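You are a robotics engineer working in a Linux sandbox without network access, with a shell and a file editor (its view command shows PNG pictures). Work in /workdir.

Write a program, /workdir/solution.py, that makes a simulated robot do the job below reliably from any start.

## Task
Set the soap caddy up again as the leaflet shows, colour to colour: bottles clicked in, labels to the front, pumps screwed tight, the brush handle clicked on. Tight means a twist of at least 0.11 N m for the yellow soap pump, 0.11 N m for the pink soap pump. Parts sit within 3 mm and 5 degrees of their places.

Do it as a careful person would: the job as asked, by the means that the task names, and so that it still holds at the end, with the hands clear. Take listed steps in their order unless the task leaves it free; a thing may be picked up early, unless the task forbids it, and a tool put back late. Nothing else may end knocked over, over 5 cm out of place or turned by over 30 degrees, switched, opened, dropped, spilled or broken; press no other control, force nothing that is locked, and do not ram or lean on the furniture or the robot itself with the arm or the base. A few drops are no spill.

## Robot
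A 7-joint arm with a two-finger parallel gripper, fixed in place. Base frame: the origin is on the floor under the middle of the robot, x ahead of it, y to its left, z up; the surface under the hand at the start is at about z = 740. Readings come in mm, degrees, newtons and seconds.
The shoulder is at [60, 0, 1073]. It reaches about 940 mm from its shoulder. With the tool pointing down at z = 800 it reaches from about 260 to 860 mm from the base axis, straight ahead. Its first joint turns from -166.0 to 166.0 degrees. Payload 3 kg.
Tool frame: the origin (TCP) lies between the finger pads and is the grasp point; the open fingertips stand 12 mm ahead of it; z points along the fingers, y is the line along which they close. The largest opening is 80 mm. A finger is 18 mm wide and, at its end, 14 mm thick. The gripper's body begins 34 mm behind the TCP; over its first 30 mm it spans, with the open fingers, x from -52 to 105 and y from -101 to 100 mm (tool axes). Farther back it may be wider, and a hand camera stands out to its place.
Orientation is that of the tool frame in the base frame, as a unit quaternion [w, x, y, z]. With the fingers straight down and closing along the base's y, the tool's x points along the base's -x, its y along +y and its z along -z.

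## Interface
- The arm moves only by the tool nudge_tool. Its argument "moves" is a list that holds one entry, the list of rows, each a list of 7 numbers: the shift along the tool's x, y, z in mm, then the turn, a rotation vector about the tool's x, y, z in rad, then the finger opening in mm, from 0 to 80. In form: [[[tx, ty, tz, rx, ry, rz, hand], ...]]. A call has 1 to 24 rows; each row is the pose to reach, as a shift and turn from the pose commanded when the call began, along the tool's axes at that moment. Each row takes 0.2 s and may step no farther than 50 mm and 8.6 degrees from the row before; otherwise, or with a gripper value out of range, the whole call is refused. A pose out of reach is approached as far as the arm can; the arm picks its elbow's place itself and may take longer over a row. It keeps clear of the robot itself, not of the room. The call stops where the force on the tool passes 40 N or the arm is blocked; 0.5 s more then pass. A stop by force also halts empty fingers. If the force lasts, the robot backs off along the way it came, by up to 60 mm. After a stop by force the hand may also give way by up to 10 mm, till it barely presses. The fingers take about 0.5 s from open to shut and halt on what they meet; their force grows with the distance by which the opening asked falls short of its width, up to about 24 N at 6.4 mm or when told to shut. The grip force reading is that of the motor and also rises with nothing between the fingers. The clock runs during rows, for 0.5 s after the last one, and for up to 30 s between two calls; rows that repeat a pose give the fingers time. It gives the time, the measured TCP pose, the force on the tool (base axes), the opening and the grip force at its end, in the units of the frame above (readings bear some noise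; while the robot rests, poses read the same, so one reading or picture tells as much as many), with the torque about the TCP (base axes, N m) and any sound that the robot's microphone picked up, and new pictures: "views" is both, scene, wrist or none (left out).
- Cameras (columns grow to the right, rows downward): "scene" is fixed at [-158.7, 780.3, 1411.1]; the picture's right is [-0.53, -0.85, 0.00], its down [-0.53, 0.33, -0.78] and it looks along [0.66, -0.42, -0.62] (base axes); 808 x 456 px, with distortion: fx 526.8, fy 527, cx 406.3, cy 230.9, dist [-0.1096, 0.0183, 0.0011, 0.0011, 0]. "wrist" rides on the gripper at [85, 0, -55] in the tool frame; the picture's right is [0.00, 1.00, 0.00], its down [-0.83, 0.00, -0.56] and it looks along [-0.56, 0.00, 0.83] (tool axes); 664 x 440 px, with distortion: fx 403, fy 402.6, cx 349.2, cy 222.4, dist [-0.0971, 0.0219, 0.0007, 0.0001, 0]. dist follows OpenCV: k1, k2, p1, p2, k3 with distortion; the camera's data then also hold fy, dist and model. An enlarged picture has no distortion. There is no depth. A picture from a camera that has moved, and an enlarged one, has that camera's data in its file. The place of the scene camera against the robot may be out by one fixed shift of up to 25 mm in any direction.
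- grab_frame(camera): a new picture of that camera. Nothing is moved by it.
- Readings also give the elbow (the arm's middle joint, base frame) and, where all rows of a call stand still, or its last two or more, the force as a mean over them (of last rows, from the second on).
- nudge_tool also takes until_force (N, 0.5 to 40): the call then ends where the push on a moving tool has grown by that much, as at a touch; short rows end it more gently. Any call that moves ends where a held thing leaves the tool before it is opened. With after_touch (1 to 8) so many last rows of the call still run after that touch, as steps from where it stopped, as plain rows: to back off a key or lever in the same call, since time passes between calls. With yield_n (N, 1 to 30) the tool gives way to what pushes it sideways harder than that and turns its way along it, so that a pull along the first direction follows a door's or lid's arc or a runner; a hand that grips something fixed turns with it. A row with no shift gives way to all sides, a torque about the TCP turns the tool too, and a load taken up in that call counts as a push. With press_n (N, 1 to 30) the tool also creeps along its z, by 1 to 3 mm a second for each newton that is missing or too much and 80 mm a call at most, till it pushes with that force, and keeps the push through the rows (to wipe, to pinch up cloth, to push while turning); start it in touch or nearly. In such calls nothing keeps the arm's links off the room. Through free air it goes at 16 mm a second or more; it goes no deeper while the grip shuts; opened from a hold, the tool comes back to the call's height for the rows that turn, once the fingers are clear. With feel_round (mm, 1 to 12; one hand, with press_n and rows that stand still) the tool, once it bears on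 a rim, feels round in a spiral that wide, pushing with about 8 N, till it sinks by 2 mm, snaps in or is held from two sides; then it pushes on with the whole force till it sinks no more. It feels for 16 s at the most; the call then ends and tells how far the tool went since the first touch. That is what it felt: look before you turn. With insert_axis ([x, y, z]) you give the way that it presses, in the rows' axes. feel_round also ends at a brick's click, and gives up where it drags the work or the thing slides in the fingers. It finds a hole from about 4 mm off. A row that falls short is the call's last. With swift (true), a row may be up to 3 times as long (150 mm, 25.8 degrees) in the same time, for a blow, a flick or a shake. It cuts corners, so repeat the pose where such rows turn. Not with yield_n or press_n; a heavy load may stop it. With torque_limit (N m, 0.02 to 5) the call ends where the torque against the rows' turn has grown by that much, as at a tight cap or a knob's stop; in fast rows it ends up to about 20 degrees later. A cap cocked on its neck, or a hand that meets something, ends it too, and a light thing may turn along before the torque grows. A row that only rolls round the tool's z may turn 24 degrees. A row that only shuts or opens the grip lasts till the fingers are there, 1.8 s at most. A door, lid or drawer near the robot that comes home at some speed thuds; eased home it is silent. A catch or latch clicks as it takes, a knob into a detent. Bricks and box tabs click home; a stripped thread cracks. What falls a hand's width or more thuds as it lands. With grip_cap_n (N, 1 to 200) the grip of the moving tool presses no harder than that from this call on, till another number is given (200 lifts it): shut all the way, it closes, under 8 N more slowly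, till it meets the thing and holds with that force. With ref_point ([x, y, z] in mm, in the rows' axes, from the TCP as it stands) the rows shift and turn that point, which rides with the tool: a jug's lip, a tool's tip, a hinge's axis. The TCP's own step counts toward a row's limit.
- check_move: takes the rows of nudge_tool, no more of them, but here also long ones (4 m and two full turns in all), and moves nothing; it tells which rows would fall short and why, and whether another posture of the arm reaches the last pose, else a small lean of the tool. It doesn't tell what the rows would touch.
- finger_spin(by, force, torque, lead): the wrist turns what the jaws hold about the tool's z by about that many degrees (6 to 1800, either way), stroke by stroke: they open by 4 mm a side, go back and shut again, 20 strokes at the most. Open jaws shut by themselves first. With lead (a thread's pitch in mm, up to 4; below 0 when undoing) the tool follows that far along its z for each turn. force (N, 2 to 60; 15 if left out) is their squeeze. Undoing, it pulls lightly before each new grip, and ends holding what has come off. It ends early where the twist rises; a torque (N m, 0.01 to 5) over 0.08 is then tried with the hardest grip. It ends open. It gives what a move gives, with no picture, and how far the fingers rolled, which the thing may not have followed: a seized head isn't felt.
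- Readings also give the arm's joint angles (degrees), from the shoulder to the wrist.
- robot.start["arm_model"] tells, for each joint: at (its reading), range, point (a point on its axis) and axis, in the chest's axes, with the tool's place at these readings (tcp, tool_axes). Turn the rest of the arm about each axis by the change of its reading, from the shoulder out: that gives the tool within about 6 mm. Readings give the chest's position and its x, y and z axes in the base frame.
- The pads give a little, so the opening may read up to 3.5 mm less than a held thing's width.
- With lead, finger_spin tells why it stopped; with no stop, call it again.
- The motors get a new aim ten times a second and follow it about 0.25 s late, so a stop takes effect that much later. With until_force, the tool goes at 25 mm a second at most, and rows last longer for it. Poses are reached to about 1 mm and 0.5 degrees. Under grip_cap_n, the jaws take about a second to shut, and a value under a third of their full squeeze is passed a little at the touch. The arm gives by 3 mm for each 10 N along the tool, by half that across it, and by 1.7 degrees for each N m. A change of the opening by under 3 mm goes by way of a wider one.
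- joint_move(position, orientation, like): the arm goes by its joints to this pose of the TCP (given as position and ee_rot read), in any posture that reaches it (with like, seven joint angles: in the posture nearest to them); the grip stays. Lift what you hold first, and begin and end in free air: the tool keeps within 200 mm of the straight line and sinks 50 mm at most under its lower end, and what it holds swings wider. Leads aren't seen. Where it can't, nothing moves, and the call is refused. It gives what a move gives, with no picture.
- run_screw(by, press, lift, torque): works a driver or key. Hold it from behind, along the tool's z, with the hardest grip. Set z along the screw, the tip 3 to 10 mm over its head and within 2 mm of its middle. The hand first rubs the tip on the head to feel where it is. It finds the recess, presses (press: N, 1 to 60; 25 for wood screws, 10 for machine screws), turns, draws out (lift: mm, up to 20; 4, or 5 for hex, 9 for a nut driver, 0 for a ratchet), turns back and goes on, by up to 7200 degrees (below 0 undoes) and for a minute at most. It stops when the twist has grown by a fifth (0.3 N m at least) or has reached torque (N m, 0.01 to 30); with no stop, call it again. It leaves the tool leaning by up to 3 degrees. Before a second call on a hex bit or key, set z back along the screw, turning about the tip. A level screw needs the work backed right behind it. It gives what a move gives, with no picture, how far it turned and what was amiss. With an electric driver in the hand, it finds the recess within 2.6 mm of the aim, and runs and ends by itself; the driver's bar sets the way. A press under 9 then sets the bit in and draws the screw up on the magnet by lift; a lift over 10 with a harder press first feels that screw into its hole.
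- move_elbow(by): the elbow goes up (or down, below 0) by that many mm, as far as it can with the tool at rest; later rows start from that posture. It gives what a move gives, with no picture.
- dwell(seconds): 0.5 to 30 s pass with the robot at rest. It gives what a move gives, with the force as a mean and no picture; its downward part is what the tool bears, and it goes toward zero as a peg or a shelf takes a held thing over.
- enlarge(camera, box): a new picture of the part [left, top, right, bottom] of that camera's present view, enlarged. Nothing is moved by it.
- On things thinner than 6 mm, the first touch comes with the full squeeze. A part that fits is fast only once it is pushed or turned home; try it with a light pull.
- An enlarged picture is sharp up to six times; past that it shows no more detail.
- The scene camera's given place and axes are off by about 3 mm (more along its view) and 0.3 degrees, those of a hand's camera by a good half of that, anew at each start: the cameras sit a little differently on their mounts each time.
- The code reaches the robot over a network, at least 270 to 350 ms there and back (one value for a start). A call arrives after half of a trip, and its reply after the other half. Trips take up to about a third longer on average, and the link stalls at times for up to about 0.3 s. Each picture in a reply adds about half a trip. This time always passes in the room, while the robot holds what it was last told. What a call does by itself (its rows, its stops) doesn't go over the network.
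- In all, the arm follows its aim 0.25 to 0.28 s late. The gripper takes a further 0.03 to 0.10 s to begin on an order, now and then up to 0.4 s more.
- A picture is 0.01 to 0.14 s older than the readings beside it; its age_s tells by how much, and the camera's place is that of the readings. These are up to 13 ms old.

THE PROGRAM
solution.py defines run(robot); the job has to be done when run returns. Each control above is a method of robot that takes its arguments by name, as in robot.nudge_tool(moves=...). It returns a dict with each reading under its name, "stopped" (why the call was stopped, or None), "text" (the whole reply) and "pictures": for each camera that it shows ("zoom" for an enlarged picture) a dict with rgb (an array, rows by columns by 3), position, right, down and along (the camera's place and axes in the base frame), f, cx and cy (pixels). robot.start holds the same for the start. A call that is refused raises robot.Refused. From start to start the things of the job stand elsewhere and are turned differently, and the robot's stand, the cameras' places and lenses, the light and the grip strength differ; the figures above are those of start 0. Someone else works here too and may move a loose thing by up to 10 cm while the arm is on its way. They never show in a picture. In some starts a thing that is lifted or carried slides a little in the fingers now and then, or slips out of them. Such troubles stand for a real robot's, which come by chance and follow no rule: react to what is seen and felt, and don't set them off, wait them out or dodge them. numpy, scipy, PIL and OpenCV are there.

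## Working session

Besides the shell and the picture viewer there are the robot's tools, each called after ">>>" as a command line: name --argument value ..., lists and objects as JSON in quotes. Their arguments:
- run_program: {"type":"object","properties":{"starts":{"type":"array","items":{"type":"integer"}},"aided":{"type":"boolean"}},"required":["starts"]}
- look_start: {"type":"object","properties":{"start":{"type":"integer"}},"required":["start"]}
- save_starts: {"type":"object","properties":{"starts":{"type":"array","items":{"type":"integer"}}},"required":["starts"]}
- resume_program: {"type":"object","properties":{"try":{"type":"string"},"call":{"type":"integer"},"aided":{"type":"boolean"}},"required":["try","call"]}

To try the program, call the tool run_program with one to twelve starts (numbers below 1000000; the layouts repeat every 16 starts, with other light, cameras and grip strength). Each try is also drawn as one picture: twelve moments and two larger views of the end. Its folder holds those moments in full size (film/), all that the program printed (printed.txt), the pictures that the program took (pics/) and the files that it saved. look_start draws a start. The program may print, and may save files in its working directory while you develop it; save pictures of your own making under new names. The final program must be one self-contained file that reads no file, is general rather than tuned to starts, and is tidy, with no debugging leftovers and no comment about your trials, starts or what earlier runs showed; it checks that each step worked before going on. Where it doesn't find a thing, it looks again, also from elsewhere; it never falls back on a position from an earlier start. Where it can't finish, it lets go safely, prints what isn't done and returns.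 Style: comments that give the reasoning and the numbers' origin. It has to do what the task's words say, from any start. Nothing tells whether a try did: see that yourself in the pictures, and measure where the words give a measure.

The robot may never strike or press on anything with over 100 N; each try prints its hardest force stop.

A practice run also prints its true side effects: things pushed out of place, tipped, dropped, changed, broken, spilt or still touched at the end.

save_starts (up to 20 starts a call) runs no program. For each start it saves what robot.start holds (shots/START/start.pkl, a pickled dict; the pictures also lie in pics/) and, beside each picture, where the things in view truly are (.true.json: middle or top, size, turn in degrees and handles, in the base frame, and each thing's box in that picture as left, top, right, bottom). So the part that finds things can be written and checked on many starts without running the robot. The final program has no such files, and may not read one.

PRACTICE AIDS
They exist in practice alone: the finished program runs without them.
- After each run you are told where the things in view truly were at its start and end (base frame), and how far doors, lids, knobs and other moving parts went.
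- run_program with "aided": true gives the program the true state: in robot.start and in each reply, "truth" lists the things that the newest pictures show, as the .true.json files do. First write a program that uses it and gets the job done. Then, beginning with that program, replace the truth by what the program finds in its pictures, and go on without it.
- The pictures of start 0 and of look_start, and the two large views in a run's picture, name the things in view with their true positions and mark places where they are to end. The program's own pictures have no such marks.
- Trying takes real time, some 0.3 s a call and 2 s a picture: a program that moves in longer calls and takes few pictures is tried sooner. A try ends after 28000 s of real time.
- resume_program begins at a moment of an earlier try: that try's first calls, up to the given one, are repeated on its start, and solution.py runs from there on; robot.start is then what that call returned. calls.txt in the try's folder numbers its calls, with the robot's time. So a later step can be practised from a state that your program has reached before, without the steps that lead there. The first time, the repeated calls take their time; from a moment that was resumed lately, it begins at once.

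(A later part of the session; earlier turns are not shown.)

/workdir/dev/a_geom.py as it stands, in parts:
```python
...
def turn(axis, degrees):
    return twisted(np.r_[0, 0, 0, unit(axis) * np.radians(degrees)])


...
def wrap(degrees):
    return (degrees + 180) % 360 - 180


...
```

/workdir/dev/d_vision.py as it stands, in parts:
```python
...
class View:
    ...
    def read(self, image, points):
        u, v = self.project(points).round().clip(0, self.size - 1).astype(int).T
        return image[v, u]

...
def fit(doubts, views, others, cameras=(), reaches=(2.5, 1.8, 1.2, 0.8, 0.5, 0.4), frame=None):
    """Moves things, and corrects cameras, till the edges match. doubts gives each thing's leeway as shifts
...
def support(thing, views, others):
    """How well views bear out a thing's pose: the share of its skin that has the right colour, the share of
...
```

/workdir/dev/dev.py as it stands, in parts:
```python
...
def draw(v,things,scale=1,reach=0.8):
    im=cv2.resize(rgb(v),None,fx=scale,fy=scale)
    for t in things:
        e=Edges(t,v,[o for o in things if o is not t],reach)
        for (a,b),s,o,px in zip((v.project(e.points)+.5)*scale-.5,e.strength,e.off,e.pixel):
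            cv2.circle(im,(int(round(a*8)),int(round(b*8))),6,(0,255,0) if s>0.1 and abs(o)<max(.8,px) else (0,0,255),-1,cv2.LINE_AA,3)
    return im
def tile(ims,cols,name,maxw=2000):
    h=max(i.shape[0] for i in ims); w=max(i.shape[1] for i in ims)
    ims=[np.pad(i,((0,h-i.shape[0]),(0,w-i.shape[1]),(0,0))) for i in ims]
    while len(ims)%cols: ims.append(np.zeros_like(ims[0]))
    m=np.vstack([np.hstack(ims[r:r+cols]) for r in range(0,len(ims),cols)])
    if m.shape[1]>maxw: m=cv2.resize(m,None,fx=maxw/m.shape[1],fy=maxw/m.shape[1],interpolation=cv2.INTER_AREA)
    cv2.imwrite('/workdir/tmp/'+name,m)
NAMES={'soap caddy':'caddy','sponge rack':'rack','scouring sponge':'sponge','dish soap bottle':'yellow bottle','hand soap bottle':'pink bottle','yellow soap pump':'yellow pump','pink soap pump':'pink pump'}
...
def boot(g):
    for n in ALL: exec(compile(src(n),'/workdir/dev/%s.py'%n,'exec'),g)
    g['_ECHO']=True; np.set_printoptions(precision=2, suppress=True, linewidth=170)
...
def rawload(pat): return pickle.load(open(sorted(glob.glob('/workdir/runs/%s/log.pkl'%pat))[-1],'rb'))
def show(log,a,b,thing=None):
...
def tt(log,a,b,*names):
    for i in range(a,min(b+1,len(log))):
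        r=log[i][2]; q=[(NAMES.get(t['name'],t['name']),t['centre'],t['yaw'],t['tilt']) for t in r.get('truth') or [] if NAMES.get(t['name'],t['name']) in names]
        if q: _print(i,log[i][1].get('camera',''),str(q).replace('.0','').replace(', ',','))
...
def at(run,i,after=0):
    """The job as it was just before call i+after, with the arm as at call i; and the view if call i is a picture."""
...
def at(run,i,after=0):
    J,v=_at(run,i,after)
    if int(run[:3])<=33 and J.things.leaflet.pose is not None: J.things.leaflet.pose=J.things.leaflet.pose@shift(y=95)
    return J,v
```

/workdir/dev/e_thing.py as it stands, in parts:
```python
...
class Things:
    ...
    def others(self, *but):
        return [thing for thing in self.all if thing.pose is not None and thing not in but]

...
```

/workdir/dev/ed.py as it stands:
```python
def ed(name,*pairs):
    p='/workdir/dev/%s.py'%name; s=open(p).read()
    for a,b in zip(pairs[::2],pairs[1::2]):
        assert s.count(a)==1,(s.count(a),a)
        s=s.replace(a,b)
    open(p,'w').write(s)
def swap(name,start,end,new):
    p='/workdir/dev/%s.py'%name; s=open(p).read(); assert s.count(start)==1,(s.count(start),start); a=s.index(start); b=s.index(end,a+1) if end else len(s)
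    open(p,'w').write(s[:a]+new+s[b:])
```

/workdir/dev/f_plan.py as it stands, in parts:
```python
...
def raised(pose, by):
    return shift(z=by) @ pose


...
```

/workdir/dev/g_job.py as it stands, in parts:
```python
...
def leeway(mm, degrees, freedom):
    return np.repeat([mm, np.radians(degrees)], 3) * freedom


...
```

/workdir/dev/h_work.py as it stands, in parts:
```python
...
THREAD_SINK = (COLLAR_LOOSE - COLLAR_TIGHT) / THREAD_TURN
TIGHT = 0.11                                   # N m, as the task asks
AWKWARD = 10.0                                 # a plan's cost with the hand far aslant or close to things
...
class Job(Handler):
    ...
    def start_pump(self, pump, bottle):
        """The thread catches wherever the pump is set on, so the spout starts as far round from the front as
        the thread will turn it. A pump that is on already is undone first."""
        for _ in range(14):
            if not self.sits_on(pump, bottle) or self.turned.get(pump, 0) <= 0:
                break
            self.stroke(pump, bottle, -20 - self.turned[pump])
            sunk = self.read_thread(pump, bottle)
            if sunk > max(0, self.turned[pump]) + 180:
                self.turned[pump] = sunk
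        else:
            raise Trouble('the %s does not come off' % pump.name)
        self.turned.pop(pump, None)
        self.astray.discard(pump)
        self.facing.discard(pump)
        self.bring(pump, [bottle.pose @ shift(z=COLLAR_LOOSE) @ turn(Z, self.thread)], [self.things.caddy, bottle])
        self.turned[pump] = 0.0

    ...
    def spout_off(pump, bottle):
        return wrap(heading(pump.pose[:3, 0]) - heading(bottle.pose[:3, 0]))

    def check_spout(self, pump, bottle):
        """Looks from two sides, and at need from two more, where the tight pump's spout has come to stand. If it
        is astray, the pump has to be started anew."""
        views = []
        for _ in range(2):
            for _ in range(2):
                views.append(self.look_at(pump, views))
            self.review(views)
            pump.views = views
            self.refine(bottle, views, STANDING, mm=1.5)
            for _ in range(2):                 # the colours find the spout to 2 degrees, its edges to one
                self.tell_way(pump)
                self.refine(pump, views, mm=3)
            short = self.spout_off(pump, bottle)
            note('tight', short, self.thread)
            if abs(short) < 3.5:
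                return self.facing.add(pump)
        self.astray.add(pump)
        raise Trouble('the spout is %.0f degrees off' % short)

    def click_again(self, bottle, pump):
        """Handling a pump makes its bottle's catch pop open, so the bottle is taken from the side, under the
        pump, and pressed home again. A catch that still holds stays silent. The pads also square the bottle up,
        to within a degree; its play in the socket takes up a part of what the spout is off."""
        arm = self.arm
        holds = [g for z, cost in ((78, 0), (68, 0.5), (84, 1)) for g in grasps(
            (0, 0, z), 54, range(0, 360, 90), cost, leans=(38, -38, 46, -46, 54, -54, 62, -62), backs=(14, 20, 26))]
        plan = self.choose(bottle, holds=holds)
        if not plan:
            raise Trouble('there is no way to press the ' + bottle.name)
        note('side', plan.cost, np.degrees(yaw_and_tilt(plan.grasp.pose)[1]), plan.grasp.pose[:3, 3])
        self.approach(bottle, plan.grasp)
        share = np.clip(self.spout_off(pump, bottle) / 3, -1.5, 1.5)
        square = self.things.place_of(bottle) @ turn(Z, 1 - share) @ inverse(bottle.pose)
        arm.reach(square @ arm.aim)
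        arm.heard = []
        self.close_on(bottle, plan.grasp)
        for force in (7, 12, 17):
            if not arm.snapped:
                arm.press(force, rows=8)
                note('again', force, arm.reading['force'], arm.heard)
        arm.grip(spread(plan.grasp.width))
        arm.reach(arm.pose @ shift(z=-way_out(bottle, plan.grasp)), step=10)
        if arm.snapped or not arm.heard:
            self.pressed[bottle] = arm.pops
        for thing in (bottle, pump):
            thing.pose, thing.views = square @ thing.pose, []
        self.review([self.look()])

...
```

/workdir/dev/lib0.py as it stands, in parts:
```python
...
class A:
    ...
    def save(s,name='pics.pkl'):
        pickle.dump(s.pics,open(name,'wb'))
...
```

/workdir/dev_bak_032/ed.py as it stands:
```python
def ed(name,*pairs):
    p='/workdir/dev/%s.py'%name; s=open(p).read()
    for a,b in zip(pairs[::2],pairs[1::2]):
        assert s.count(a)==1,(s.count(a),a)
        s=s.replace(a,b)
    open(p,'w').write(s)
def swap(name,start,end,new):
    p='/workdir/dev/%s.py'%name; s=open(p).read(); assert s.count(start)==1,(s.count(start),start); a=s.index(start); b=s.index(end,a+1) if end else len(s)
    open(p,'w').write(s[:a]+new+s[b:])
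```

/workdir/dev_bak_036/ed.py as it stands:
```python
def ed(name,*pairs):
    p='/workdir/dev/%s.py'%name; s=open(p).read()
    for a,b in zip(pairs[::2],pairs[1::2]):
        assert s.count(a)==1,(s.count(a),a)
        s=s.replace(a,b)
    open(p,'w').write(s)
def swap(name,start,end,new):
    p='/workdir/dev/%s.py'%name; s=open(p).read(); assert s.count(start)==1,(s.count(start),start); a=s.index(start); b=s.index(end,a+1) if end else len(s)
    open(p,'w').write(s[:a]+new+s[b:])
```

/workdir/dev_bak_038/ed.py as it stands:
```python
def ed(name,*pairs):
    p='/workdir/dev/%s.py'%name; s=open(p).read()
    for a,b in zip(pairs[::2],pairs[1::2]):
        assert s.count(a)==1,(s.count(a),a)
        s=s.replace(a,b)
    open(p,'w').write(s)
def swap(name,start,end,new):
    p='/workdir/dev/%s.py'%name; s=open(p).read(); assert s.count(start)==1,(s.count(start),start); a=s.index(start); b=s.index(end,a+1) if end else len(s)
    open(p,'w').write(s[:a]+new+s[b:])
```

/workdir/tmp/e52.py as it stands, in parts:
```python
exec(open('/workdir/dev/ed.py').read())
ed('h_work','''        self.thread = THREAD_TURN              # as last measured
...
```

```bash
cd /workdir; export OMP_NUM_THREADS=1 OPENBLAS_NUM_THREADS=1; grep -n "yellow pump\|^\[...\] tight \|PRINT\|stroke" runs/045_start1055/notes.txt | cut -c1-170 | sed -n 1,32p; cat > tmp/t71.py <<'E'
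exec(open('/workdir/dev/dev.py').read()); boot(globals())
log=rawload('045_start1055'); tt(log,255,440,'yellow pump','yellow bottle')
E
python tmp/t71.py | cut -c1-150 | awk 'NR%2==0' | head -40
```

```text
2:[39] way yellow pump 0.97
3:[39] done yellow pump found True
60:[186] plan yellow pump 2.33 tilt [0.0, 0.0] [0.0, 0.0, 17.0]
62:[198] in hand yellow pump 0.93 [0.51, 0.29, 0.05, 0.09, 0.25, 0.02]
64:[203] in hand yellow pump 0.83 [-0.97, -0.05, -0.51, -0.11, 0.23, 0.0]
66:[206] seat yellow pump high 0.07 [-0.24, -0.58] [-1.0, 1.6, 3.6] ['pop']
67:[206] seat yellow pump high 0.07 [-0.24, -0.58] [-1.0, 1.6, 3.6] ['pop']
68:[209] done yellow pump on its bottle True
69:[216] stroke 270.00 269.59 False [0.7, 0.2, 0.3] [0.07, 0.03, -0.02] ['pop']
73:[226] stroke 210.00 479.34 False [-0.6, -0.2, 0.4] [0.0, -0.01, 0.0] ['pop']
77:[236] stroke 180.00 659.29 False [0.6, -1.3, 0.5] [0.07, 0.0, -0.01] ['pop']
81:[246] stroke 180.00 839.29 False [0.7, 0.4, 0.6] [0.01, 0.01, -0.01] ['pop']
85:[257] stroke 83.71 897.37 True [0.2, 0.8, 0.3] [0.09, 0.02, -0.02] ['pop']
90:[264] done yellow pump tight True
91:[272] way yellow pump 1.57
92:[272] way yellow pump 1.31
93:[272] tight -2.14 893.00
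94:[272] done yellow pump facing the front True
96:[276] PRINT pink pump on its bottle: there is no clear way for the hand
99:[281] PRINT pink pump on its bottle: there is no clear way for the hand
111:[312] stroke 285.00 285.13 False [1.9, -0.3, 1.9] [-0.02, -0.08, -0.02] ['pop']
115:[322] stroke 210.00 495.30 False [0.3, -2.9, 3.1] [-0.09, -0.02, -0.01] ['pop']
119:[331] stroke 180.00 675.21 False [1.5, -0.2, 0.4] [0.06, -0.15, -0.02] ['pop']
123:[341] stroke 180.00 854.89 False [1.9, 1.3, -0.1] [0.13, -0.14, 0.0] ['pop']
127:[352] stroke 68.11 890.84 True [1.0, 0.3, -0.9] [-0.01, -0.01, 0.01] ['pop']
135:[372] tight 1.60 893.00
154:[436] measure yellow pump [0.41, 1.25] 0.88 [np.float64(0.88)]
160:[437] PRINT The caddy is set up.
256  [('yellow bottle',[403,411,810],-40,0),('yellow pump',[398,401,842],-26,0)]
258  [('yellow bottle',[403,411,810],-40,0),('yellow pump',[396,403,841],-42,0)]
260  [('yellow bottle',[403,411,810],-41,0),('yellow pump',[396,403,841],-43,0)]
262  [('yellow bottle',[403,411,810],-41,0),('yellow pump',[396,404,841],-44,0)]
264 wrist [('yellow bottle',[403,411,810],-41,0),('yellow pump',[396,404,841],-44,0)]
266  [('yellow bottle',[403,411,810],-41,0),('yellow pump',[396,404,841],-44,0)]
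268 wrist [('yellow bottle',[403,411,810],-41,0),('yellow pump',[396,404,841],-44,0)]
270  [('yellow bottle',[403,411,810],-41,0),('yellow pump',[396,404,841],-44,0)]
272 wrist [('yellow bottle',[403,411,810],-41,0),('yellow pump',[396,404,841],-44,0)]
274  [('yellow bottle',[403,411,810],-41,0),('yellow pump',[396,404,841],-44,0)]
276  [('yellow bottle',[403,411,810],-41,0),('yellow pump',[396,404,841],-44,0)]
278  [('yellow bottle',[403,411,810],-41,0),('yellow pump',[396,404,841],-44,0)]
280  [('yellow bottle',[403,411,810],-41,0),('yellow pump',[396,404,841],-44,0)]
282  [('yellow bottle',[403,411,810],-41,0),('yellow pump',[396,404,841],-44,0)]
284  [('yellow bottle',[403,411,810],-41,0),('yellow pump',[396,404,841],-44,0)]
286  [('yellow bottle',[403,411,810],-41,0),('yellow pump',[396,404,841],-44,0)]
288 scene [('yellow bottle',[403,411,810],-41,0),('yellow pump',[396,404,841],-44,0)]
290 wrist [('yellow bottle',[403,411,810],-41,0),('yellow pump',[396,404,841],-44,0)]
292  [('yellow bottle',[403,411,810],-41,0),('yellow pump',[396,404,841],-44,0)]
294 wrist [('yellow bottle',[403,411,810],-41,0),('yellow pump',[396,404,841],-44,0)]
296  [('yellow bottle',[403,411,810],-41,0),('yellow pump',[396,404,841],-44,0)]
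298  [('yellow bottle',[403,411,810],-41,0),('yellow pump',[396,404,841],-44,0)]
300  [('yellow bottle',[403,411,810],-41,0),('yellow pump',[396,404,841],-44,0)]
302  [('yellow bottle',[403,411,810],-41,0),('yellow pump',[396,404,841],-43,0)]
304  [('yellow bottle',[403,411,810],-41,0),('yellow pump',[396,404,841],-43,0)]
306  [('yellow bottle',[403,411,810],-41,0),('yellow pump',[396,404,841],-43,0)]
308  [('yellow bottle',[403,411,810],-41,0),('yellow pump',[396,404,841],-43,0)]
310  [('yellow bottle',[403,411,810],-41,0),('yellow pump',[396,404,841],-43,0)]
312  [('yellow bottle',[403,411,810],-41,0),('yellow pump',[396,404,841],-43,0)]
314  [('yellow bottle',[403,411,810],-41,0),('yellow pump',[396,404,841],-43,0)]
316  [('yellow bottle',[403,411,810],-41,0),('yellow pump',[396,404,841],-43,0)]
318  [('yellow bottle',[403,411,810],-41,0),('yellow pump',[396,404,841],-43,0)]
320  [('yellow bottle',[403,411,810],-41,0),('yellow pump',[396,404,841],-43,0)]
322  [('yellow bottle',[403,411,810],-41,0),('yellow pump',[396,404,841],-43,0)]
324  [('yellow bottle',[403,411,810],-41,0),('yellow pump',[396,404,841],-43,0)]
326  [('yellow bottle',[403,411,810],-41,0),('yellow pump',[396,404,841],-43,0)]
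328  [('yellow bottle',[403,411,810],-41,0),('yellow pump',[396,404,841],-43,0)]
330  [('yellow bottle',[403,411,810],-41,0),('yellow pump',[396,404,841],-43,0)]
332  [('yellow bottle',[403,411,810],-41,0),('yellow pump',[396,404,841],-43,0)]
334 wrist [('yellow bottle',[403,411,810],-41,0),('yellow pump',[396,404,841],-43,0)]
```

```bash
cd /workdir; export OMP_NUM_THREADS=1 OPENBLAS_NUM_THREADS=1; cat > tmp/t72.py <<'E'
exec(open('/workdir/dev/dev.py').read()); boot(globals())
rows=[]
for d in sorted(glob.glob('/workdir/runs/%s_*/notes.txt'%sys.argv[1])):
    run=d.split('/')[-2]; N=open(d).read()
    if 'caddy is set up' not in N: continue
    log=rawload(run)
    def yaw(i,name):
        for j in range(min(i,len(log)-1),0,-1):
            for t in log[j][2].get('truth') or []:
                if NAMES.get(t['name'],t['name'])==name: return t['yaw']
    for c in ('yellow','pink'):
        m=re.findall(r'\[(\d+)\] tight (\S+) \S+\n\[\d+\] done %s pump facing the front True'%c,N)
        k=re.findall(r'\[(\d+)\] side [^\[]*\[\S+, (\S+)\] [^\n]*\n(?:[^\n]*again[^\n]*\n)*\[(\d+)\] done %s bottle still clicked in True'%c,N)
        if not m or not k: continue
        i,short=int(m[-1][0]),float(m[-1][1]); a,b=int(k[-1][0]),int(k[-1][2]); e=len(log)
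        f=lambda i,x,y:wrap(yaw(i,x)-yaw(i,y))
        rows.append((int(run[:3]),int(run.split('start')[1]),c=='pink',short,f(i,c+' pump',c+' bottle'),f(a,c+' bottle','caddy'),1-np.clip(short/3,-1.5,1.5),f(b,c+' bottle','caddy'),f(e,c+' bottle','caddy'),f(e,c+' pump','caddy')))
R=np.array(rows); np.save('/workdir/tmp/spout.npy',R)
_print('run start pink short true_short b_before asked b_after b_end p_end'); _print(len(R)); _print(R[np.abs(R[:,-1])>=3].round(1))
_print('short err',(R[:,3]-R[:,4]).mean(),(R[:,3]-R[:,4]).std(),'true short',R[:,4].mean(),R[:,4].std())
for p in (0,1):
  r=R[R[:,2]==p]; _print('b_after-asked',(r[:,7]-r[:,6]).mean(),(r[:,7]-r[:,6]).std(),'b_end',r[:,8].mean(),r[:,8].std(),'p_end',r[:,9].mean(),r[:,9].std(), np.linalg.lstsq(np.c_[r[:,5],r[:,6],np.ones(len(r))],r[:,7],rcond=None)[0])
E
python tmp/t72.py '0[34][0-9]'
```

```text
run start pink short true_short b_before asked b_after b_end p_end
55
[[  39.    76.     0.    -1.    -1.    -2.     1.3   -2.    -2.    -3. ]
 [  40.    91.     1.    -2.    -2.    -2.     1.7   -1.    -1.    -4. ]
 [  45.  1016.     0.     0.2    3.    -2.     0.9    1.     1.     4. ]
 [  45.  1017.     0.    -0.7   -1.    -2.     1.2   -2.    -2.    -3. ]
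 [  45.  1055.     0.    -2.1   -3.    -2.     1.7   -2.    -2.    -5. ]]
short err 0.004545454545454525 0.9705683773988373 true short 0.10909090909090909 1.658835596793752
b_after-asked -1.4894252873563216 1.2258565131279329 b_end -0.4482758620689655 1.1622275549208771 p_end -0.3103448275862069 1.8773320812160275 [0.4  0.22 0.01]
b_after-asked -1.3355128205128204 1.0045622180012717 b_end -0.46153846153846156 1.277942132756627 p_end -0.34615384615384615 1.4660860425035322 [-0.03  1.35 -1.71]
```

```bash
cd /workdir; export OMP_NUM_THREADS=1 OPENBLAS_NUM_THREADS=1; cat > tmp/t73.py <<'E'
exec(open('/workdir/dev/dev.py').read()); boot(globals())
for run,a,b in (('045_start1055',380,386),('045_start1055',393,399)):
    log=rawload(run); show(log,a,b); tt(log,a,b,'yellow bottle','pink bottle','caddy')
E
python tmp/t73.py | cut -c1-190; grep -h -A3 " side " runs/045_*/notes.txt | grep -c again;  grep -h " side " runs/045_*/notes.txt | wc -l; sed -n 95,262p dev/c_arm.py
```

```text
380 grab_ wrist
381 nudge 7x[1.0,0.4,30.9,0.3,-0.1,-0.4] g66 {'until_': 3.5} t840.1 p[412.3,423.3,852.6] y50.1 f[-0.4,1.4,-0.1] tq0.00 w66.1
382 nudge 1x[-0.2,0.5,-0.2,1.8,0.0,-2.3] g66  t841.2 p[412.0,423.7,852.4] y53.3 f[-0.1,-0.2,-0.4] tq-0.01 w66.1
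383 nudge 1x[0.0,0.0,0.0,0.0,0.0,0.0] g0  t843.0 p[413.0,423.2,852.2] y52.4 f[1.86,0.21,0.47] tq-0.55 w54.4 H:snap
384 nudge 1x[0.0,0.0,0.0,0.0,0.0,0.0] g66  t844.2 p[411.9,423.3,852.5] y53.5 f[0.62,0.1,-0.17] tq-0.02 w66.4
385 nudge 5x[0.3,0.3,-30.1,0.2,-0.1,-0.3] g66  t846.1 p[422.3,437.8,875.7] y53.5 f[-0.1,0.9,0.2] tq0.01 w66.4
386 grab_ wrist
380 wrist [('caddy',[491,340,760],-39,0),('yellow bottle',[403,411,810],-41,0),('pink bottle',[579,270,810],-41,0)]
381  [('caddy',[491,340,760],-39,0),('yellow bottle',[403,411,810],-41,0),('pink bottle',[579,270,810],-41,0)]
382  [('caddy',[491,340,760],-39,0),('yellow bottle',[403,411,810],-41,0),('pink bottle',[579,270,810],-41,0)]
383  [('caddy',[491,341,760],-39,0),('yellow bottle',[403,411,810],-41,0),('pink bottle',[579,270,810],-41,0)]
384  [('caddy',[491,341,760],-39,0),('yellow bottle',[403,411,810],-41,0),('pink bottle',[579,270,810],-41,0)]
385  [('caddy',[491,341,760],-39,0),('yellow bottle',[403,411,810],-41,0),('pink bottle',[579,270,810],-41,0)]
386 wrist [('caddy',[491,341,760],-39,0),('yellow bottle',[403,411,810],-41,0),('pink bottle',[579,270,810],-41,0)]
393 grab_ wrist
394 nudge 7x[0.1,0.7,30.3,0.7,0.0,-0.9] g66 {'until_': 3.5} t859.8 p[588.6,282.9,852.6] y50.6 f[1.2,0.1,-0.4] tq-0.01 w66.4
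395 nudge 1x[0.2,-0.5,0.2,0.9,-0.0,-1.2] g66  t860.9 p[588.6,281.7,852.4] y52.2 f[0.4,-0.6,-0.5] tq0.02 w66.4
396 nudge 1x[0.0,0.0,0.0,0.0,0.0,0.0] g0  t862.6 p[589.4,282.9,852.4] y52.0 f[0.73,1.75,-0.06] tq-0.03 w53.8 H:snap
397 nudge 1x[0.0,0.0,0.0,0.0,0.0,0.0] g66  t863.9 p[588.4,281.8,852.2] y52.2 f[-0.03,0.87,-0.3] tq-0.02 w65.9
398 nudge 5x[0.2,0.1,-29.8,-0.1,0.2,-0.1] g66  t865.7 p[600.7,296.5,875.7] y52.2 f[0.5,-0.5,-0.7] tq-0.02 w65.9
399 grab_ wrist
393 wrist [('caddy',[491,341,760],-39,0),('yellow bottle',[403,411,810],-41,0),('pink bottle',[579,270,810],-41,0)]
394  [('caddy',[491,341,760],-39,0),('yellow bottle',[403,411,810],-41,0),('pink bottle',[579,270,810],-41,0)]
395  [('caddy',[491,341,760],-39,0),('yellow bottle',[403,411,810],-41,0),('pink bottle',[579,270,810],-41,0)]
396  [('caddy',[491,341,760],-39,0),('yellow bottle',[403,411,810],-41,0),('pink bottle',[579,270,810],-38,0)]
397  [('caddy',[491,341,760],-39,0),('yellow bottle',[403,411,810],-41,0),('pink bottle',[579,270,810],-38,0)]
398  [('caddy',[491,341,760],-39,0),('yellow bottle',[403,411,810],-41,0),('pink bottle',[579,270,810],-38,0)]
399 wrist [('caddy',[491,341,760],-39,0),('yellow bottle',[403,411,810],-41,0),('pink bottle',[579,270,810],-38,0)]
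10
16
            q = np.tile([0.0, 20, 0, 100, 0, 60, 0], (len(poses), 1))
            q[:, 0] = heading((poses[:, :3, 3] - 150 * poses[:, :3, 2] - self.shoulder).T)
            middle = self.limits[:, 6].mean()
            R = poses[:, :3, :3] @ DOWN[:3, :3]
            yaw = np.degrees(np.arctan2(R[:, 1, 0] - R[:, 0, 1], R[:, 0, 0] + R[:, 1, 1]))
            q[:, 6] = middle + wrap(q[:, 0] - yaw - middle)
        low, high = self.limits.copy()
        low[3] = 34                                # at 27 degrees the elbow is stretched
        mobility = np.array([1, 1, 0.3, 1, 1, 1, 1])   # the third joint swings the elbow aside
        for _ in range(rounds):
            T, points, axes = self.forward(q)
            error = np.c_[(poses - T)[:, :3, 3] / 300, rotvec(poses @ inverse(T))]
            if np.abs(error).max() < 1e-3:
                break
            J = np.concatenate([np.cross(axes, T[:, None, :3, 3] - points) / 300, axes], axis=2)
            moved = J * mobility[:, None]
            step = (moved @ np.linalg.solve(J.transpose(0, 2, 1) @ moved + 1e-3 * np.eye(6), error[..., None]))[..., 0]
            step /= np.maximum(1, np.abs(step).max(1, keepdims=True) / 0.4)
            q = np.clip(q + np.degrees(step), low, high)
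        spare = np.minimum(q - low, high - q).min(1)
        return q, np.where(np.abs(error).max(1) < 4e-3, spare, -1.0)

    def follow(self, q, poses):
        """The postures along a row of near poses, or None if a joint would come to its end."""
        way = []
        for pose in poses:
            (q,), (spare,) = self.solve([pose], q[None], rounds=8)
            if spare < 1:
                return None
            way.append(q)
        return np.array(way)

    def links(self, q):
        """Rods with round ends: upper arm, elbow, forearm, its bulge to one side, wrist, and last joint's motor."""
        _, (points,), (axes,) = self.forward(np.array([q]))
        shoulder, upper, elbow, wrist, last = points[[1, 2, 3, 5, 6]]
        last, fore = last + axes[6] * (axes[6] @ (wrist - last)), wrist - 350 * axes[4]
        return [(shoulder, upper, 75), (elbow - 50 * axes[3], elbow + 50 * axes[3], 70), (fore, wrist, 66),
                ((fore + wrist) / 2, wrist + 80 * axes[5], 55), (wrist, last, 62),
                (last - 45 * axes[6], last + 60 * axes[6], 55)]

    def body(self, q):
        """The arm and its pedestal as a solid, generously, for what they hide from the scene camera."""
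        column = (self.shoulder * [1, 1, 0], self.shoulder, 110)
        return Solid([rod(a - r * unit(b - a), b + r * unit(b - a), r + 25) for a, b, r in self.links(q) + [column]])


def reading_pose(reading):
    T = shift(*reading['position'])
    T[:3, :3] = Rotation.from_quat(np.roll(reading['ee_rot'], -1)).as_matrix()
    return T


class Arm:
    """Sends the moves and keeps the latest reading."""

    def __init__(self, robot):
        self.robot, self.kinematics = robot, Kinematics(robot.start)
        self.asked, self.heard, self.pops = OPEN, [], 0
        self.note(robot.start)
        self.aim = self.pose                   # the pose last commanded, from which the rows count

    def note(self, reply):
        self.reading, self.pose, self.joints = reply, reading_pose(reply), np.array(reply['joint angles'])
        self.width = reply['grip_width']
        self.listen(reply)
        return reply['stopped']

    def listen(self, reply):
        for sounds in re.findall(r'heard: ([^\n;]*)', reply.get('text', '')):
            self.heard += re.findall('snap|pop', sounds)
            self.pops += sounds.count('pop')

    def nudge(self, twists, **options):
        """Runs rows given in the tool's frame and tells why they were stopped, if they were."""
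        rows = [[*map(float, twist), float(self.asked)] for twist in twists]
        stopped = self.note(self.robot.nudge_tool(moves=[rows], **options))
        # Each move misses its aim afresh by about a millimetre, so one reading only corrects the aim in part.
        aim = self.aim @ twisted(twists[-1])
        lost = stopped or 'press_n' in options or max(gap(aim, self.pose)) > 4
        self.aim = self.pose if lost else aim @ twisted(0.3 * twist_of(inverse(aim) @ self.pose))
        if stopped and 'left the tool' in stopped:
            raise Trouble('the thing slipped out of the fingers')
        return stopped

    def move(self, goal, step=45.0, turning=0.0, eased=True, **options):
        """Goes straight to a pose, at most step mm a row. A row may turn 8.6 degrees and a call has 24
        rows; easing in and out like a cosine makes the fastest row 1.57 times the mean one."""
        rows = effort(self.aim, goal, step, 7.5, turning) * (1.57 if eased else 1)
        calls = int(np.ceil(rows / 24))
        for end in between(self.aim, goal, np.arange(1, calls + 1) / calls, turning):
            n = min(24, int(np.ceil(rows / calls)))
            parts = np.arange(1, n + 1) / n
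            poses = between(self.aim, end, (1 - np.cos(np.pi * parts)) / 2 if eased else parts)
            stopped = self.nudge(twist_of(inverse(self.aim) @ np.array(poses)), **options)
            if stopped:
                return stopped
        return None

    def reach(self, goal, **options):
        """A move through free air, which has to arrive."""
        stopped = self.move(goal, **options)
        mm, degrees = gap(self.pose, goal)
        if stopped or mm > 12 or degrees > 3:
            raise Trouble('the arm did not arrive: %s' % (stopped or 'short by %.0f mm, %.0f degrees' % (mm, degrees)))

    def settle(self, goal):
        """Goes there once more if the arm has missed a pose by more than usual."""
        if max(gap(self.pose, goal)) > 1.6:
            self.reach(goal, step=10)

    def grip(self, opening, **options):
        self.asked = opening
        self.nudge(np.zeros((1, 6)), **options)

    def creep(self, goal, step=5.0):
        """A slow move among things, which ends at any touch; tells whether there was one."""
        return bool(self.move(goal, step=step, eased=False, until_force=3.5))

    def press(self, force, rows=16, feel_round=None):
        """Bears straight down. The hand gives way sideways, so that chamfers guide it and the caddy isn't
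        shoved, or else feels round for the hole."""
        options = {'feel_round': feel_round} if feel_round else {'yield_n': 1}
        self.nudge(np.zeros((rows, 6)), press_n=force, insert_axis=(-self.pose[2, :3]).tolist(), **options)

    @property
    def snapped(self):
        return self.heard[-1:] == ['snap']

    @property
    def twist(self):
        """The torque against a clockwise turn of the tool while it points down."""
        return self.reading['wrist_torque'][2]

    def lift_elbow(self):
        """Rolling the wrist to and fro lets the elbow drift aside, where it costs reach and hangs low."""
        if 35 < abs(self.joints[2]) < 90:      # farther round, lifting it would wind the shoulder up
            self.note(self.robot.move_elbow(by=300))

    def unwind(self):
        """Rolls the wrist away from its end, where the arm can come to a deadlock."""
        by = np.clip(self.joints[6] - self.kinematics.limits[:, 6].mean(), -90, 90)
        self.move(self.aim @ turn(Z, -by))
        self.lift_elbow()

    def by_joints(self, goal, like):
        orientation = np.roll(Rotation.from_matrix(goal[:3, :3]).as_quat(), 1)
        try:
            self.note(self.robot.joint_move(position=goal[:3, 3].tolist(), orientation=orientation.tolist(),
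                                            like=like.tolist()))
        except self.robot.Refused as refusal:
            raise Trouble('the arm cannot go there: %s' % refusal)
        self.aim = self.pose

    def can_follow(self, path):
        """Asks the robot, whose choice of the elbow's place decides, whether it can go along a path."""
        poses = np.array(path)[np.unique(np.linspace(0, len(path) - 1, 24).astype(int))]
        twists = twist_of(inverse(self.pose) @ poses)
        for before, twist in zip(twists, twists[1:]):      # past half a turn the vector has to go on growing
            beyond = twist[3:] - 2 * np.pi * unit(twist[3:])
            if np.linalg.norm(beyond - before[3:]) < np.linalg.norm(twist[3:] - before[3:]):
                twist[3:] = beyond
        try:
            reply = self.robot.check_move(moves=[[[*map(float, twist), float(self.asked)] for twist in twists]])
        except self.robot.Refused:
            return False
        self.listen(reply)
        return not reply.get('would fall short')
```

```bash
cd /workdir; export OMP_NUM_THREADS=1 OPENBLAS_NUM_THREADS=1; cat > tmp/e.py <<'E'
exec(open('/workdir/dev/ed.py').read())
ed('h_work','''TIGHT = 0.11 ''','''SPOUT_AIM = 0.8                                # degrees short of the front, as the twist turns the bottle in its play
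TIGHT = 0.11 ''','''@ turn(Z, self.thread)], [self.things.caddy, bottle])''','''@ turn(Z, self.thread + SPOUT_AIM)],
                   [self.things.caddy, bottle])''','if abs(short) < 3.5:','if abs(short - SPOUT_AIM) < 3.2:','self.spout_off(pump, bottle) / 3, -1.5, 1.5)','self.spout_off(pump, bottle) / 2, -1.5, 1.5)')
E
python tmp/e.py; grep -n "handle\|stand" runs/045_start1059/notes.txt | cut -c1-150 | head -30;  grep -n "handle" runs/045_start1017/notes.txt | cut -c1-150 | head -30
```

```text
139:[393] way brush handle inf
140:[393] plan brush handle 0.03 tilt [0.0, 0.0] [0.0, 0.0, 97.0]
142:[406] in hand brush handle 0.73 [1.3, 0.92, 0.01, -0.07, 0.26, 0.01]
143:[408] PRINT brush handle clicked in place: the thing slipped out of the fingers
144:[412] done brush handle clicked in place False
145:[484] PRINT brush handle found: the brush handle is not to be found
146:[485] done brush handle found False
147:[553] PRINT brush handle found: the brush handle is not to be found
148:[554] done brush handle found False
149:[622] PRINT brush handle found: the brush handle is not to be found
150:[623] done brush handle found False
151:[691] PRINT brush handle found: the brush handle is not to be found
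152:[692] done brush handle found False
153:[730] way brush handle inf
154:[730] done brush handle found True
155:[730] plan brush handle 4.86 tilt [0.0, -75.47] [0.0, 0.0, 80.0]
156:[735] PRINT brush handle clicked in place: moved: brush handle
157:[736] done brush handle clicked in place False
158:[808] PRINT brush handle found: the brush handle is not to be found
159:[809] done brush handle found False
160:[818] way brush handle inf
161:[818] done brush handle found True
162:[818] PRINT brush handle clicked in place: there is no way yet to take the brush handle to its place
163:[819] done brush handle clicked in place False
164:[819] PRINT brush handle clicked in place: there is no way yet to take the brush handle to its place
165:[820] done brush handle clicked in place False
166:[820] PRINT brush handle clicked in place: there is no way yet to take the brush handle to its place
167:[821] done brush handle clicked in place False
168:[821] PRINT brush handle clicked in place: there is no way yet to take the brush handle to its place
169:[822] done brush handle clicked in place False
147:[435] way brush handle inf
148:[435] plan brush handle 4.07 tilt [0.0, -32.0] [0.0, 0.0, 97.0]
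149:[446] PRINT brush handle clicked in place: the thing slipped out of the fingers
150:[450] done brush handle clicked in place False
151:[459] way brush handle inf
152:[459] done brush handle found True
153:[459] plan brush handle 4.16 tilt [-0.0, 32.0] [0.0, 0.0, 97.0]
155:[472] in hand brush handle 0.89 [-0.33, -0.76, -0.1, 0.04, 0.16, 0.03]
157:[477] in hand brush handle 0.80 [0.55, 0.24, 1.13, -0.17, -0.16, -0.1]
160:[480] seat brush handle high -0.59 [-0.08, -1.06] [0.3, 0.0, 5.4] ['snap']
161:[483] done brush handle clicked in place True
167:[495] measure brush handle [0.66, 0.44] 0.93 [np.float64(0.93)]
```

View /workdir/runs/045_start1059/film.png

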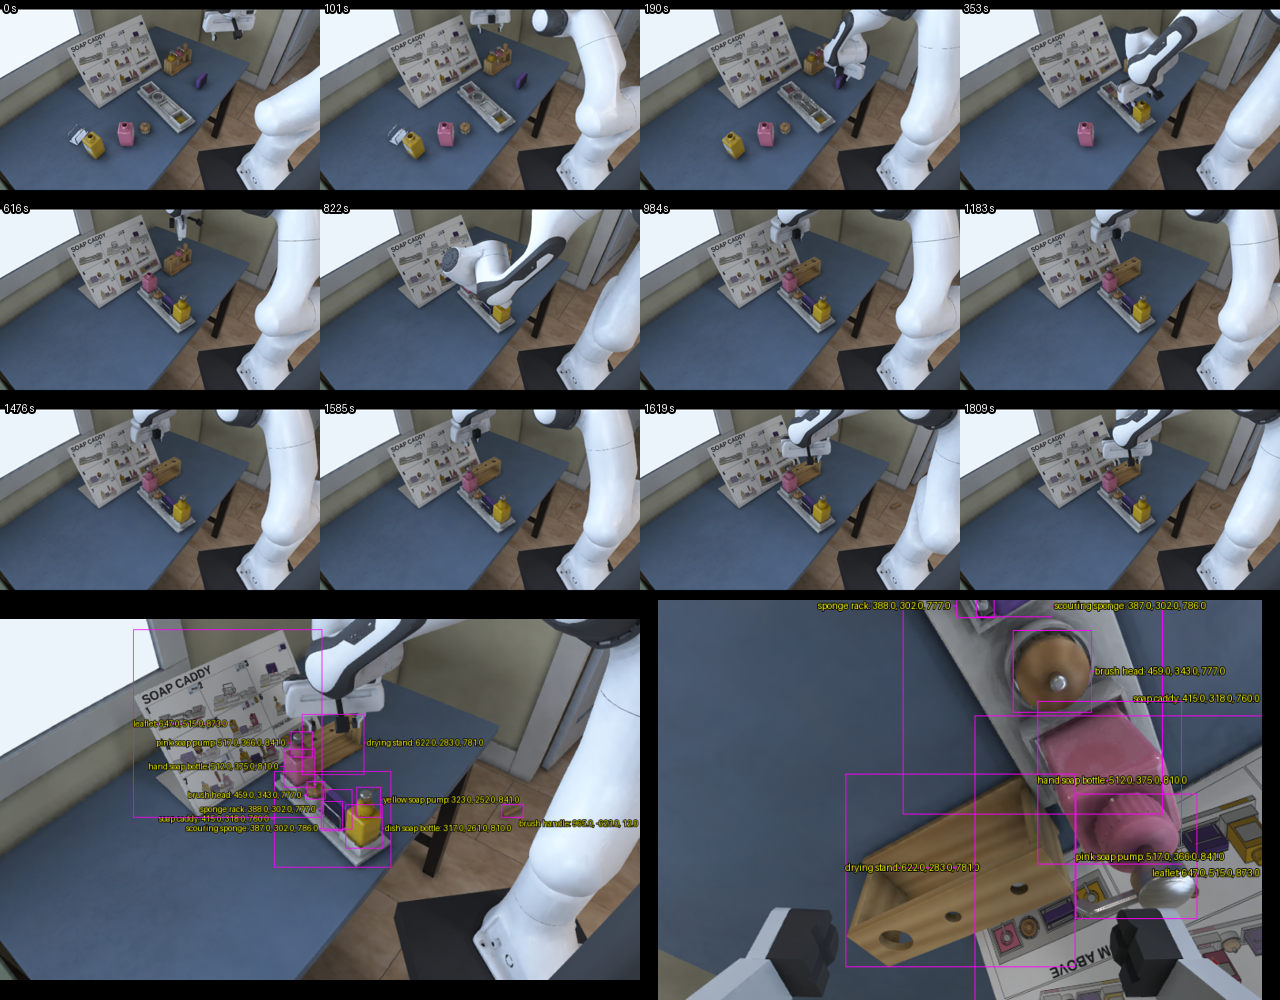

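```bash
cd /workdir; export OMP_NUM_THREADS=1 OPENBLAS_NUM_THREADS=1; cat > tmp/t73.py <<'E'
exec(open('/workdir/dev/dev.py').read()); boot(globals())
log=rawload('045_start1059'); last=None
for i,(n,k,r) in enumerate(log):
    for t in r.get('truth') or []:
        if t['name']=='drying stand' and (last is None or np.linalg.norm(np.array(t['centre'])-last)>2): last=np.array(t['centre']); _print(i,t['centre'],t['yaw'])
show(log,400,410); tt(log,400,425,'brush handle')
E
python tmp/t73.py | cut -c1-190; grep -n "PRINT" runs/045_start1059/notes.txt | head -3; sed -n 1,177p dev/f_plan.py
```

```text
0 [703.0, 203.0, 781.0] -51.0
408 [622.0, 283.0, 781.0] -57.0
400 grab_ scene
401 nudge 12x[1.5,-0.4,55.8,-0.0,-0.0,1.2] g37 {'until_': 3.5} t878.7 p[737.5,160.8,885.5] y5.5 f[-0.3,0.0,0.5] tq-0.01 w37.0
402 grab_ wrist
403 nudge 9x[0.2,0.1,40.6,-0.1,-0.2,0.6] g37 {'until_': 3.5} t882.3 p[738.4,161.2,844.9] y5.2 f[-0.6,-0.5,-0.1] tq-0.03 w37.0
404 nudge 1x[0.0,0.0,0.0,0.0,0.0,0.0] g0  t883.5 p[738.7,161.6,845.4] y5.2 f[-0.34,-0.21,0.18] tq0.01 w24.6
405 nudge 14x[-1.4,0.7,-84.0,-0.2,0.1,-0.1] g0  t887.2 p[739.1,161.6,929.4] y5.2 f[-0.2,1.1,-0.5] tq0.06 w23.7
406 grab_ wrist
407 check
408 nudge 15x[259.2,207.7,-1.0,-0.1,0.5,-25.1] g0  t892.3 p[465.2,343.1,929.4] y29.8 f[-0.1,0.4,0.5] tq0.00 w0.2 STOP stopped in row 15: the held thing left the tool; the commanded pose is H
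409 nudge 1x[0.0,0.0,0.0,0.0,0.0,0.0] g12  t893.6 p[465.3,343.0,929.3] y29.8 f[0.3,0.23,-0.03] tq0.04 w11.7
410 nudge 7x[-0.1,-0.1,-39.9,-0.0,0.1,-0.0] g12  t895.8 p[465.2,342.3,969.7] y29.8 f[0.5,0.3,-0.6] tq-0.01 w11.7 H:thud,thud
400 scene [('brush handle',[738,160,806],-51,0)]
401  [('brush handle',[738,160,806],-51,0)]
402 wrist [('brush handle',[738,160,806],-51,0)]
403  [('brush handle',[738,160,806],-51,0)]
404  [('brush handle',[737,161,806],-51,1)]
405  [('brush handle',[739,161,873],-45,0)]
406 wrist [('brush handle',[739,161,873],-45,0)]
407  [('brush handle',[739,161,873],-45,0)]
408  [('brush handle',[538,124,752],105,89)]
409  [('brush handle',[719,-160,752],-38,89)]
410  [('brush handle',[965,-623,12],-161,89)]
411  [('brush handle',[965,-623,12],-161,89)]
412  [('brush handle',[965,-623,12],-161,89)]
413 scene [('brush handle',[965,-623,12],-161,89)]
414 wrist [('brush handle',[965,-623,12],-161,89)]
415  [('brush handle',[965,-623,12],-161,89)]
416  [('brush handle',[965,-623,12],-161,89)]
417  [('brush handle',[965,-623,12],-161,89)]
418 wrist [('brush handle',[965,-623,12],-161,89)]
419  [('brush handle',[965,-623,12],-161,89)]
420  [('brush handle',[965,-623,12],-161,89)]
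421  [('brush handle',[965,-623,12],-161,89)]
422 wrist [('brush handle',[965,-623,12],-161,89)]
423 scene [('brush handle',[965,-623,12],-161,89)]
424  [('brush handle',[965,-623,12],-161,89)]
425  [('brush handle',[965,-623,12],-161,89)]
143:[408] PRINT brush handle clicked in place: the thing slipped out of the fingers
145:[484] PRINT brush handle found: the brush handle is not to be found
147:[553] PRINT brush handle found: the brush handle is not to be found


# ---------------------------------------------------------------------------
# Planning: ways to hold and to go that are in reach and keep clear
# ---------------------------------------------------------------------------

FAR = 25.0                                     # clearances are told up to this
ABOVE_ALL = TABLE + 190                        # the tallest thing, a loose pump on its bottle, ends 168 mm up
CAMERA_ELEVATION = 55.8                        # of the hand's camera while the tool points down
HAND_CAMERA = shift(85, 0, -55) @ turn(Y, CAMERA_ELEVATION - 90) @ turn(Z, 90)

Plan = collections.namedtuple('Plan', 'grasp goal cost')


def spread(width):
    """The opening with which to come and go: 6 mm to spare on each side."""
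    return min(OPEN, width + 12.0)


def lowest(solid, pose):
    return (solid.corners @ pose[2, :3]).min() + pose[2, 3]


def raised(pose, by):
    return shift(z=by) @ pose


def resting(solid, pose, spot):
    """The pose, shifted till the solid rests on a spot."""
    return shift(*spot) @ shift(*-apply(pose, solid.middle)[:2], -lowest(solid, pose)) @ pose


def above_all(pose):
    """The pose, raised till the whole hand is above everything."""
    return raised(pose, max(0, ABOVE_ALL - lowest(hand(OPEN), pose)))


def eye_pose(target, azimuth, elevation, distance):
    """The tool's pose from which its camera looks at a point."""
    pose = tool_pose((0, 0, 0), azimuth, (0, np.radians(elevation - CAMERA_ELEVATION)))
    camera = pose @ HAND_CAMERA
    return shift(*(target - distance * camera[:3, 2] - camera[:3, 3])) @ pose


def way_out(thing, grasp):
    """How far the open hand goes back along its fingers till they are clear of the thing."""
    points = apply(inverse(grasp.pose), thing.shape.cloud)
    return max(30.0, 12 + 10 - points[np.abs(points[:, 0]) < 20, 2].min())


class Room:
    """The obstacles: the table, some things, and the scene camera, which stands near the arm."""

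    def __init__(self, things, kinematics, camera):
        self.kinematics, self.camera = kinematics, camera
        self.clouds = [(thing.middle, thing.shape.radius, apply(thing.pose, thing.shape.cloud).astype(np.float32))
                       for thing in things]
        self.high = np.vstack([camera] + [cloud[cloud[:, 2] > TABLE + 60][::6] for _, _, cloud in self.clouds])

    def clearance(self, solid, poses):
        """The least distance of a solid from the obstacles over some poses."""
        least, low, high = FAR, solid.corners.min(0), solid.corners.max(0)
        for pose in poses:
            least = min(least, lowest(solid, pose) - TABLE)
            back, centre = inverse(pose).astype(np.float32), apply(pose, solid.middle)
            for middle, radius, cloud in self.clouds:
                if least > 0 and np.linalg.norm(middle - centre) < radius + solid.radius + least:
                    points = cloud @ back[:3, :3].T + back[:3, 3]
                    points = points[((points > low - least) & (points < high + least)).all(1)]
                    least = min(least, solid.distance(points).min(initial=FAR))
            if least <= 0:
                break
        return least

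    def space(self, spots, level):
        """How far each spot is, seen from above, from all that rises over a level."""
        points = np.vstack([self.camera] + [cloud[cloud[:, 2] > level][::10] for _, _, cloud in self.clouds])
        return np.array([np.linalg.norm(points[:, :2] - spot[:2], axis=1).min() for spot in spots])

    def arm_clear(self, postures):
        for q in postures:
            for a, b, radius in self.kinematics.links(q):
                along = ((self.high - a) @ (b - a) / ((b - a) @ (b - a))).clip(0, 1)
                distance = np.linalg.norm(self.high - a - along[:, None] * (b - a), axis=1) - radius
                if distance.min() < 10 or distance[0] < 70 or min(a[2], b[2]) < TABLE + radius + 10:
                    return False
        return True

    def headroom(self, thing, pose, margin=9.0):
        """How far above a pose the thing is clear of all that stands round it."""
        for by in np.arange(160.0, 0, -4):
            if self.clearance(thing.shape, [raised(pose, by)]) < margin:
                return by + 4
        return 12.0

    def visit(self, tool, grasp, back, least):
        """The cost of the hand's coming to a pose and leaving it, with and without the thing."""
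        open_hand, out = hand(spread(grasp.width)), tool @ shift(z=-back)
        rise = np.arange(0, max(1, ABOVE_ALL - lowest(open_hand, out)), 30)
        clear = self.clearance(open_hand, [tool, tool @ shift(z=-back / 2)] + [raised(out, by) for by in rise])
        if clear >= least:
            clear = min(clear, self.clearance(hand(grasp.width), [raised(tool, by) for by in (15, 40, 75)]))
        return np.inf if clear < least else 4 * max(0, 1 - clear / 12) ** 2

    def reach(self, tools, back=45):
        """The cost of each pose to the arm, which also has to be able to draw back from it and to rise."""
        tools = np.asarray(tools)
        q, spare = self.kinematics.solve(tools)
        if back:
            for poses in (shift(z=80) @ tools, [above_all(tool) for tool in tools @ shift(z=-back)]):
                spare = np.minimum(spare, self.kinematics.solve(poses, q, rounds=12)[1])
        lean = np.degrees(np.arccos(-tools[:, 2, 2].clip(-1, 1)))
        return np.where((spare > 5) & (lean < 85), np.maximum(0, 20 - spare) / 6 + (lean / 45) ** 2, np.inf), q

    def plans(self, thing, goals=None, holds=None):
        """Ways to take a thing and, if goals are given, to set it down at one of them; the best first."""
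        holds = [g for g in holds or thing.ways_to_hold() if (thing.pose @ g.pose)[2, 2] < -0.4
                 and lowest(hand(spread(g.width)), thing.pose @ g.pose) > TABLE + 2]
        rising = [raised(thing.pose, by) for by in range(20, 120, 4)]
        if not holds or thing.tilt > 45 and self.clearance(thing.shape, rising) < -1.5:
            return                             # what has fallen under the stand's shelf would lift the stand
        reach, postures = self.reach([thing.pose @ g.pose for g in holds])
        # Costs are only worked out for what is first in the queue, and put it back by as much.
        queue = [(g.cost + r + 1.5 * sum(max(gap(g.pose, other.pose)) < 16 for other in thing.spoilt), k, None, False)
                 for k, (g, r) in enumerate(zip(holds, reach)) if r < np.inf]
        heapq.heapify(queue)
        count, visits = itertools.count(), {}
        while queue:
            cost, k, place, checked = heapq.heappop(queue)
            grasp = holds[k]
            if checked:
                yield Plan(grasp, place and goals[place[1]], cost)
            elif place is None:
                own = thing.shape.cloud
                if hand(grasp.width + 7).distance(apply(inverse(grasp.pose), own)).min() < 2.5:
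                    continue
                cost += self.visit(thing.pose @ grasp.pose, grasp, way_out(thing, grasp), 2.0)
                if cost == np.inf or not self.arm_clear([postures[k]]):
                    continue
                if goals is None:
                    heapq.heappush(queue, (cost, k, (), True))
                    continue
                for j, (r, q) in enumerate(zip(*self.reach(np.asarray(goals) @ grasp.pose))):
                    if r < np.inf:
                        rolled = abs(q[6] - postures[k][6]) / 400
                        heapq.heappush(queue, (cost + r + rolled, k, (next(count), j, q), False))
            else:
                tool = goals[place[1]] @ grasp.pose
                key = (*tool[:3].round(1).ravel(), grasp.width)
                if key not in visits:
                    visits[key] = self.visit(tool, grasp, way_out(thing, grasp), 0.5) \
                        if self.arm_clear([place[2]]) else np.inf
                if visits[key] < np.inf:
                    heapq.heappush(queue, (cost + visits[key], k, place, True))

    def routes(self, start, q, goal, solids, floor):
        """Ways up, across and down, each leg as (pose, degrees turned); the lowest and shortest first.
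        solids ride with the tool, and cross with their lowest points above the floor."""
        level = max(pose[2, 3] + max(0, *(floor - lowest(solid, pose @ at) for solid, at in solids))
                    for pose in (start, goal))
        inward = unit((self.kinematics.shoulder - (start + goal)[:3, 3] / 2) * [1, 1, 0])
        short = wrap(yaw_and_tilt(goal)[0] - yaw_and_tilt(start)[0])
        turnings = short, short - np.copysign(360, short)
        for rise, aside, turning in itertools.product((0, 25, 50, 85, 130, 200), (0, 90, -90), turnings):
            up, over = (raised(pose, level + rise - pose[2, 3]) for pose in (start, goal))
            legs = [(up, 0), (over, turning), (goal, 0)]
            if aside:                          # all the turning is done at a place nearer in or farther out
                via = (up + over)[:3, 3] / 2 + aside * inward
                before, after = (shift(*(via - pose[:3, 3])) @ pose for pose in (up, over))
                legs[1:2] = [(before, 0), (after, turning), (over, 0)]
            paths = [sampled(a, *leg) for a, leg in zip([start] + [pose for pose, _ in legs], legs)]
            crossing = sum(paths[1:-1], [])
            if all(self.clearance(solid, [pose @ at for pose in crossing]) >= 10 for solid, at in solids) \
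                    and all(self.clearance(solid, [pose @ at for pose in paths[-1]]) >= 1 for solid, at in solids):
                postures = self.kinematics.follow(q, sum(paths, []))
                if postures is not None and self.arm_clear(postures[::2]):
                    yield legs, sum(paths, [])
```

```bash
cd /workdir; export OMP_NUM_THREADS=1 OPENBLAS_NUM_THREADS=1; cat > tmp/t74.py <<'E'
exec(open('/workdir/dev/dev.py').read()); boot(globals())
ims=[]
for run,i in (('045_start1059',406),('045_start1017',472),('045_start1055',410)):
    J,v=at(run,i); t=J.held; arm=J.arm; others=J.things.others(t); exp=t.pose; sliding=np.array([1, 0.5, 1, 0.2, 1, 0.2]); out=[]
    ims.append(draw(v,[t]))
    for down in (0,4,8,12,16,20,24):
        t.pose=raised(exp,-down); fit({t: leeway(2, 2, sliding)}, [v], others, frame=arm.pose, reaches=(3, 2, 1.2, 0.7, 0.4, 0.3))
        s=support(t,[v],others); out.append((down,(exp-t.pose)[2,3],*s))
    _print(run); _print(np.array(out).T)
tile(ims,3,'a.png')
E
python tmp/t74.py; grep -n "def handle_pieces" -A8 dev/b_things.py
```

```text
045_start1059
[[ 0.    4.    8.   12.   16.   20.   24.  ]
 [ 0.01  3.75  7.87 10.61 17.06 17.64 25.  ]
 [ 0.86  0.9   0.91  0.9   0.93  0.92  0.94]
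 [ 0.85  0.81  0.83  0.93  0.98  0.98  0.89]
 [ 0.8   0.83  0.88  0.91  0.93  0.93  0.91]]
045_start1017
[[ 0.    4.    8.   12.   16.   20.   24.  ]
 [ 0.09  3.51  6.51 11.9  15.94 19.84 24.86]
 [ 0.93  0.93  0.93  0.95  0.96  0.98  1.  ]
 [ 0.96  0.94  0.88  0.92  0.77  0.57  0.44]
 [ 0.68  0.72  0.76  0.84  0.88  0.88  0.87]]
045_start1055
[[ 0.    4.    8.   12.   16.   20.   24.  ]
 [-0.24  2.91  9.47 12.96 15.85 21.09 23.57]
 [ 0.88  0.89  0.82  0.82  0.85  0.79  0.85]
 [ 0.91  0.91  0.83  0.85  0.83  0.48  0.71]
 [ 0.82  0.86  0.92  0.93  0.92  0.91  0.91]]
86:def handle_pieces():
87-    return [(lathe((9.7, 0), (9.7, 13.5)), GREY),
88-            (lathe((10.1, 13.5), (11.5, 50), (12.6, 100), (12.2, 108.6), (7.8, 116)), WOOD)]
```

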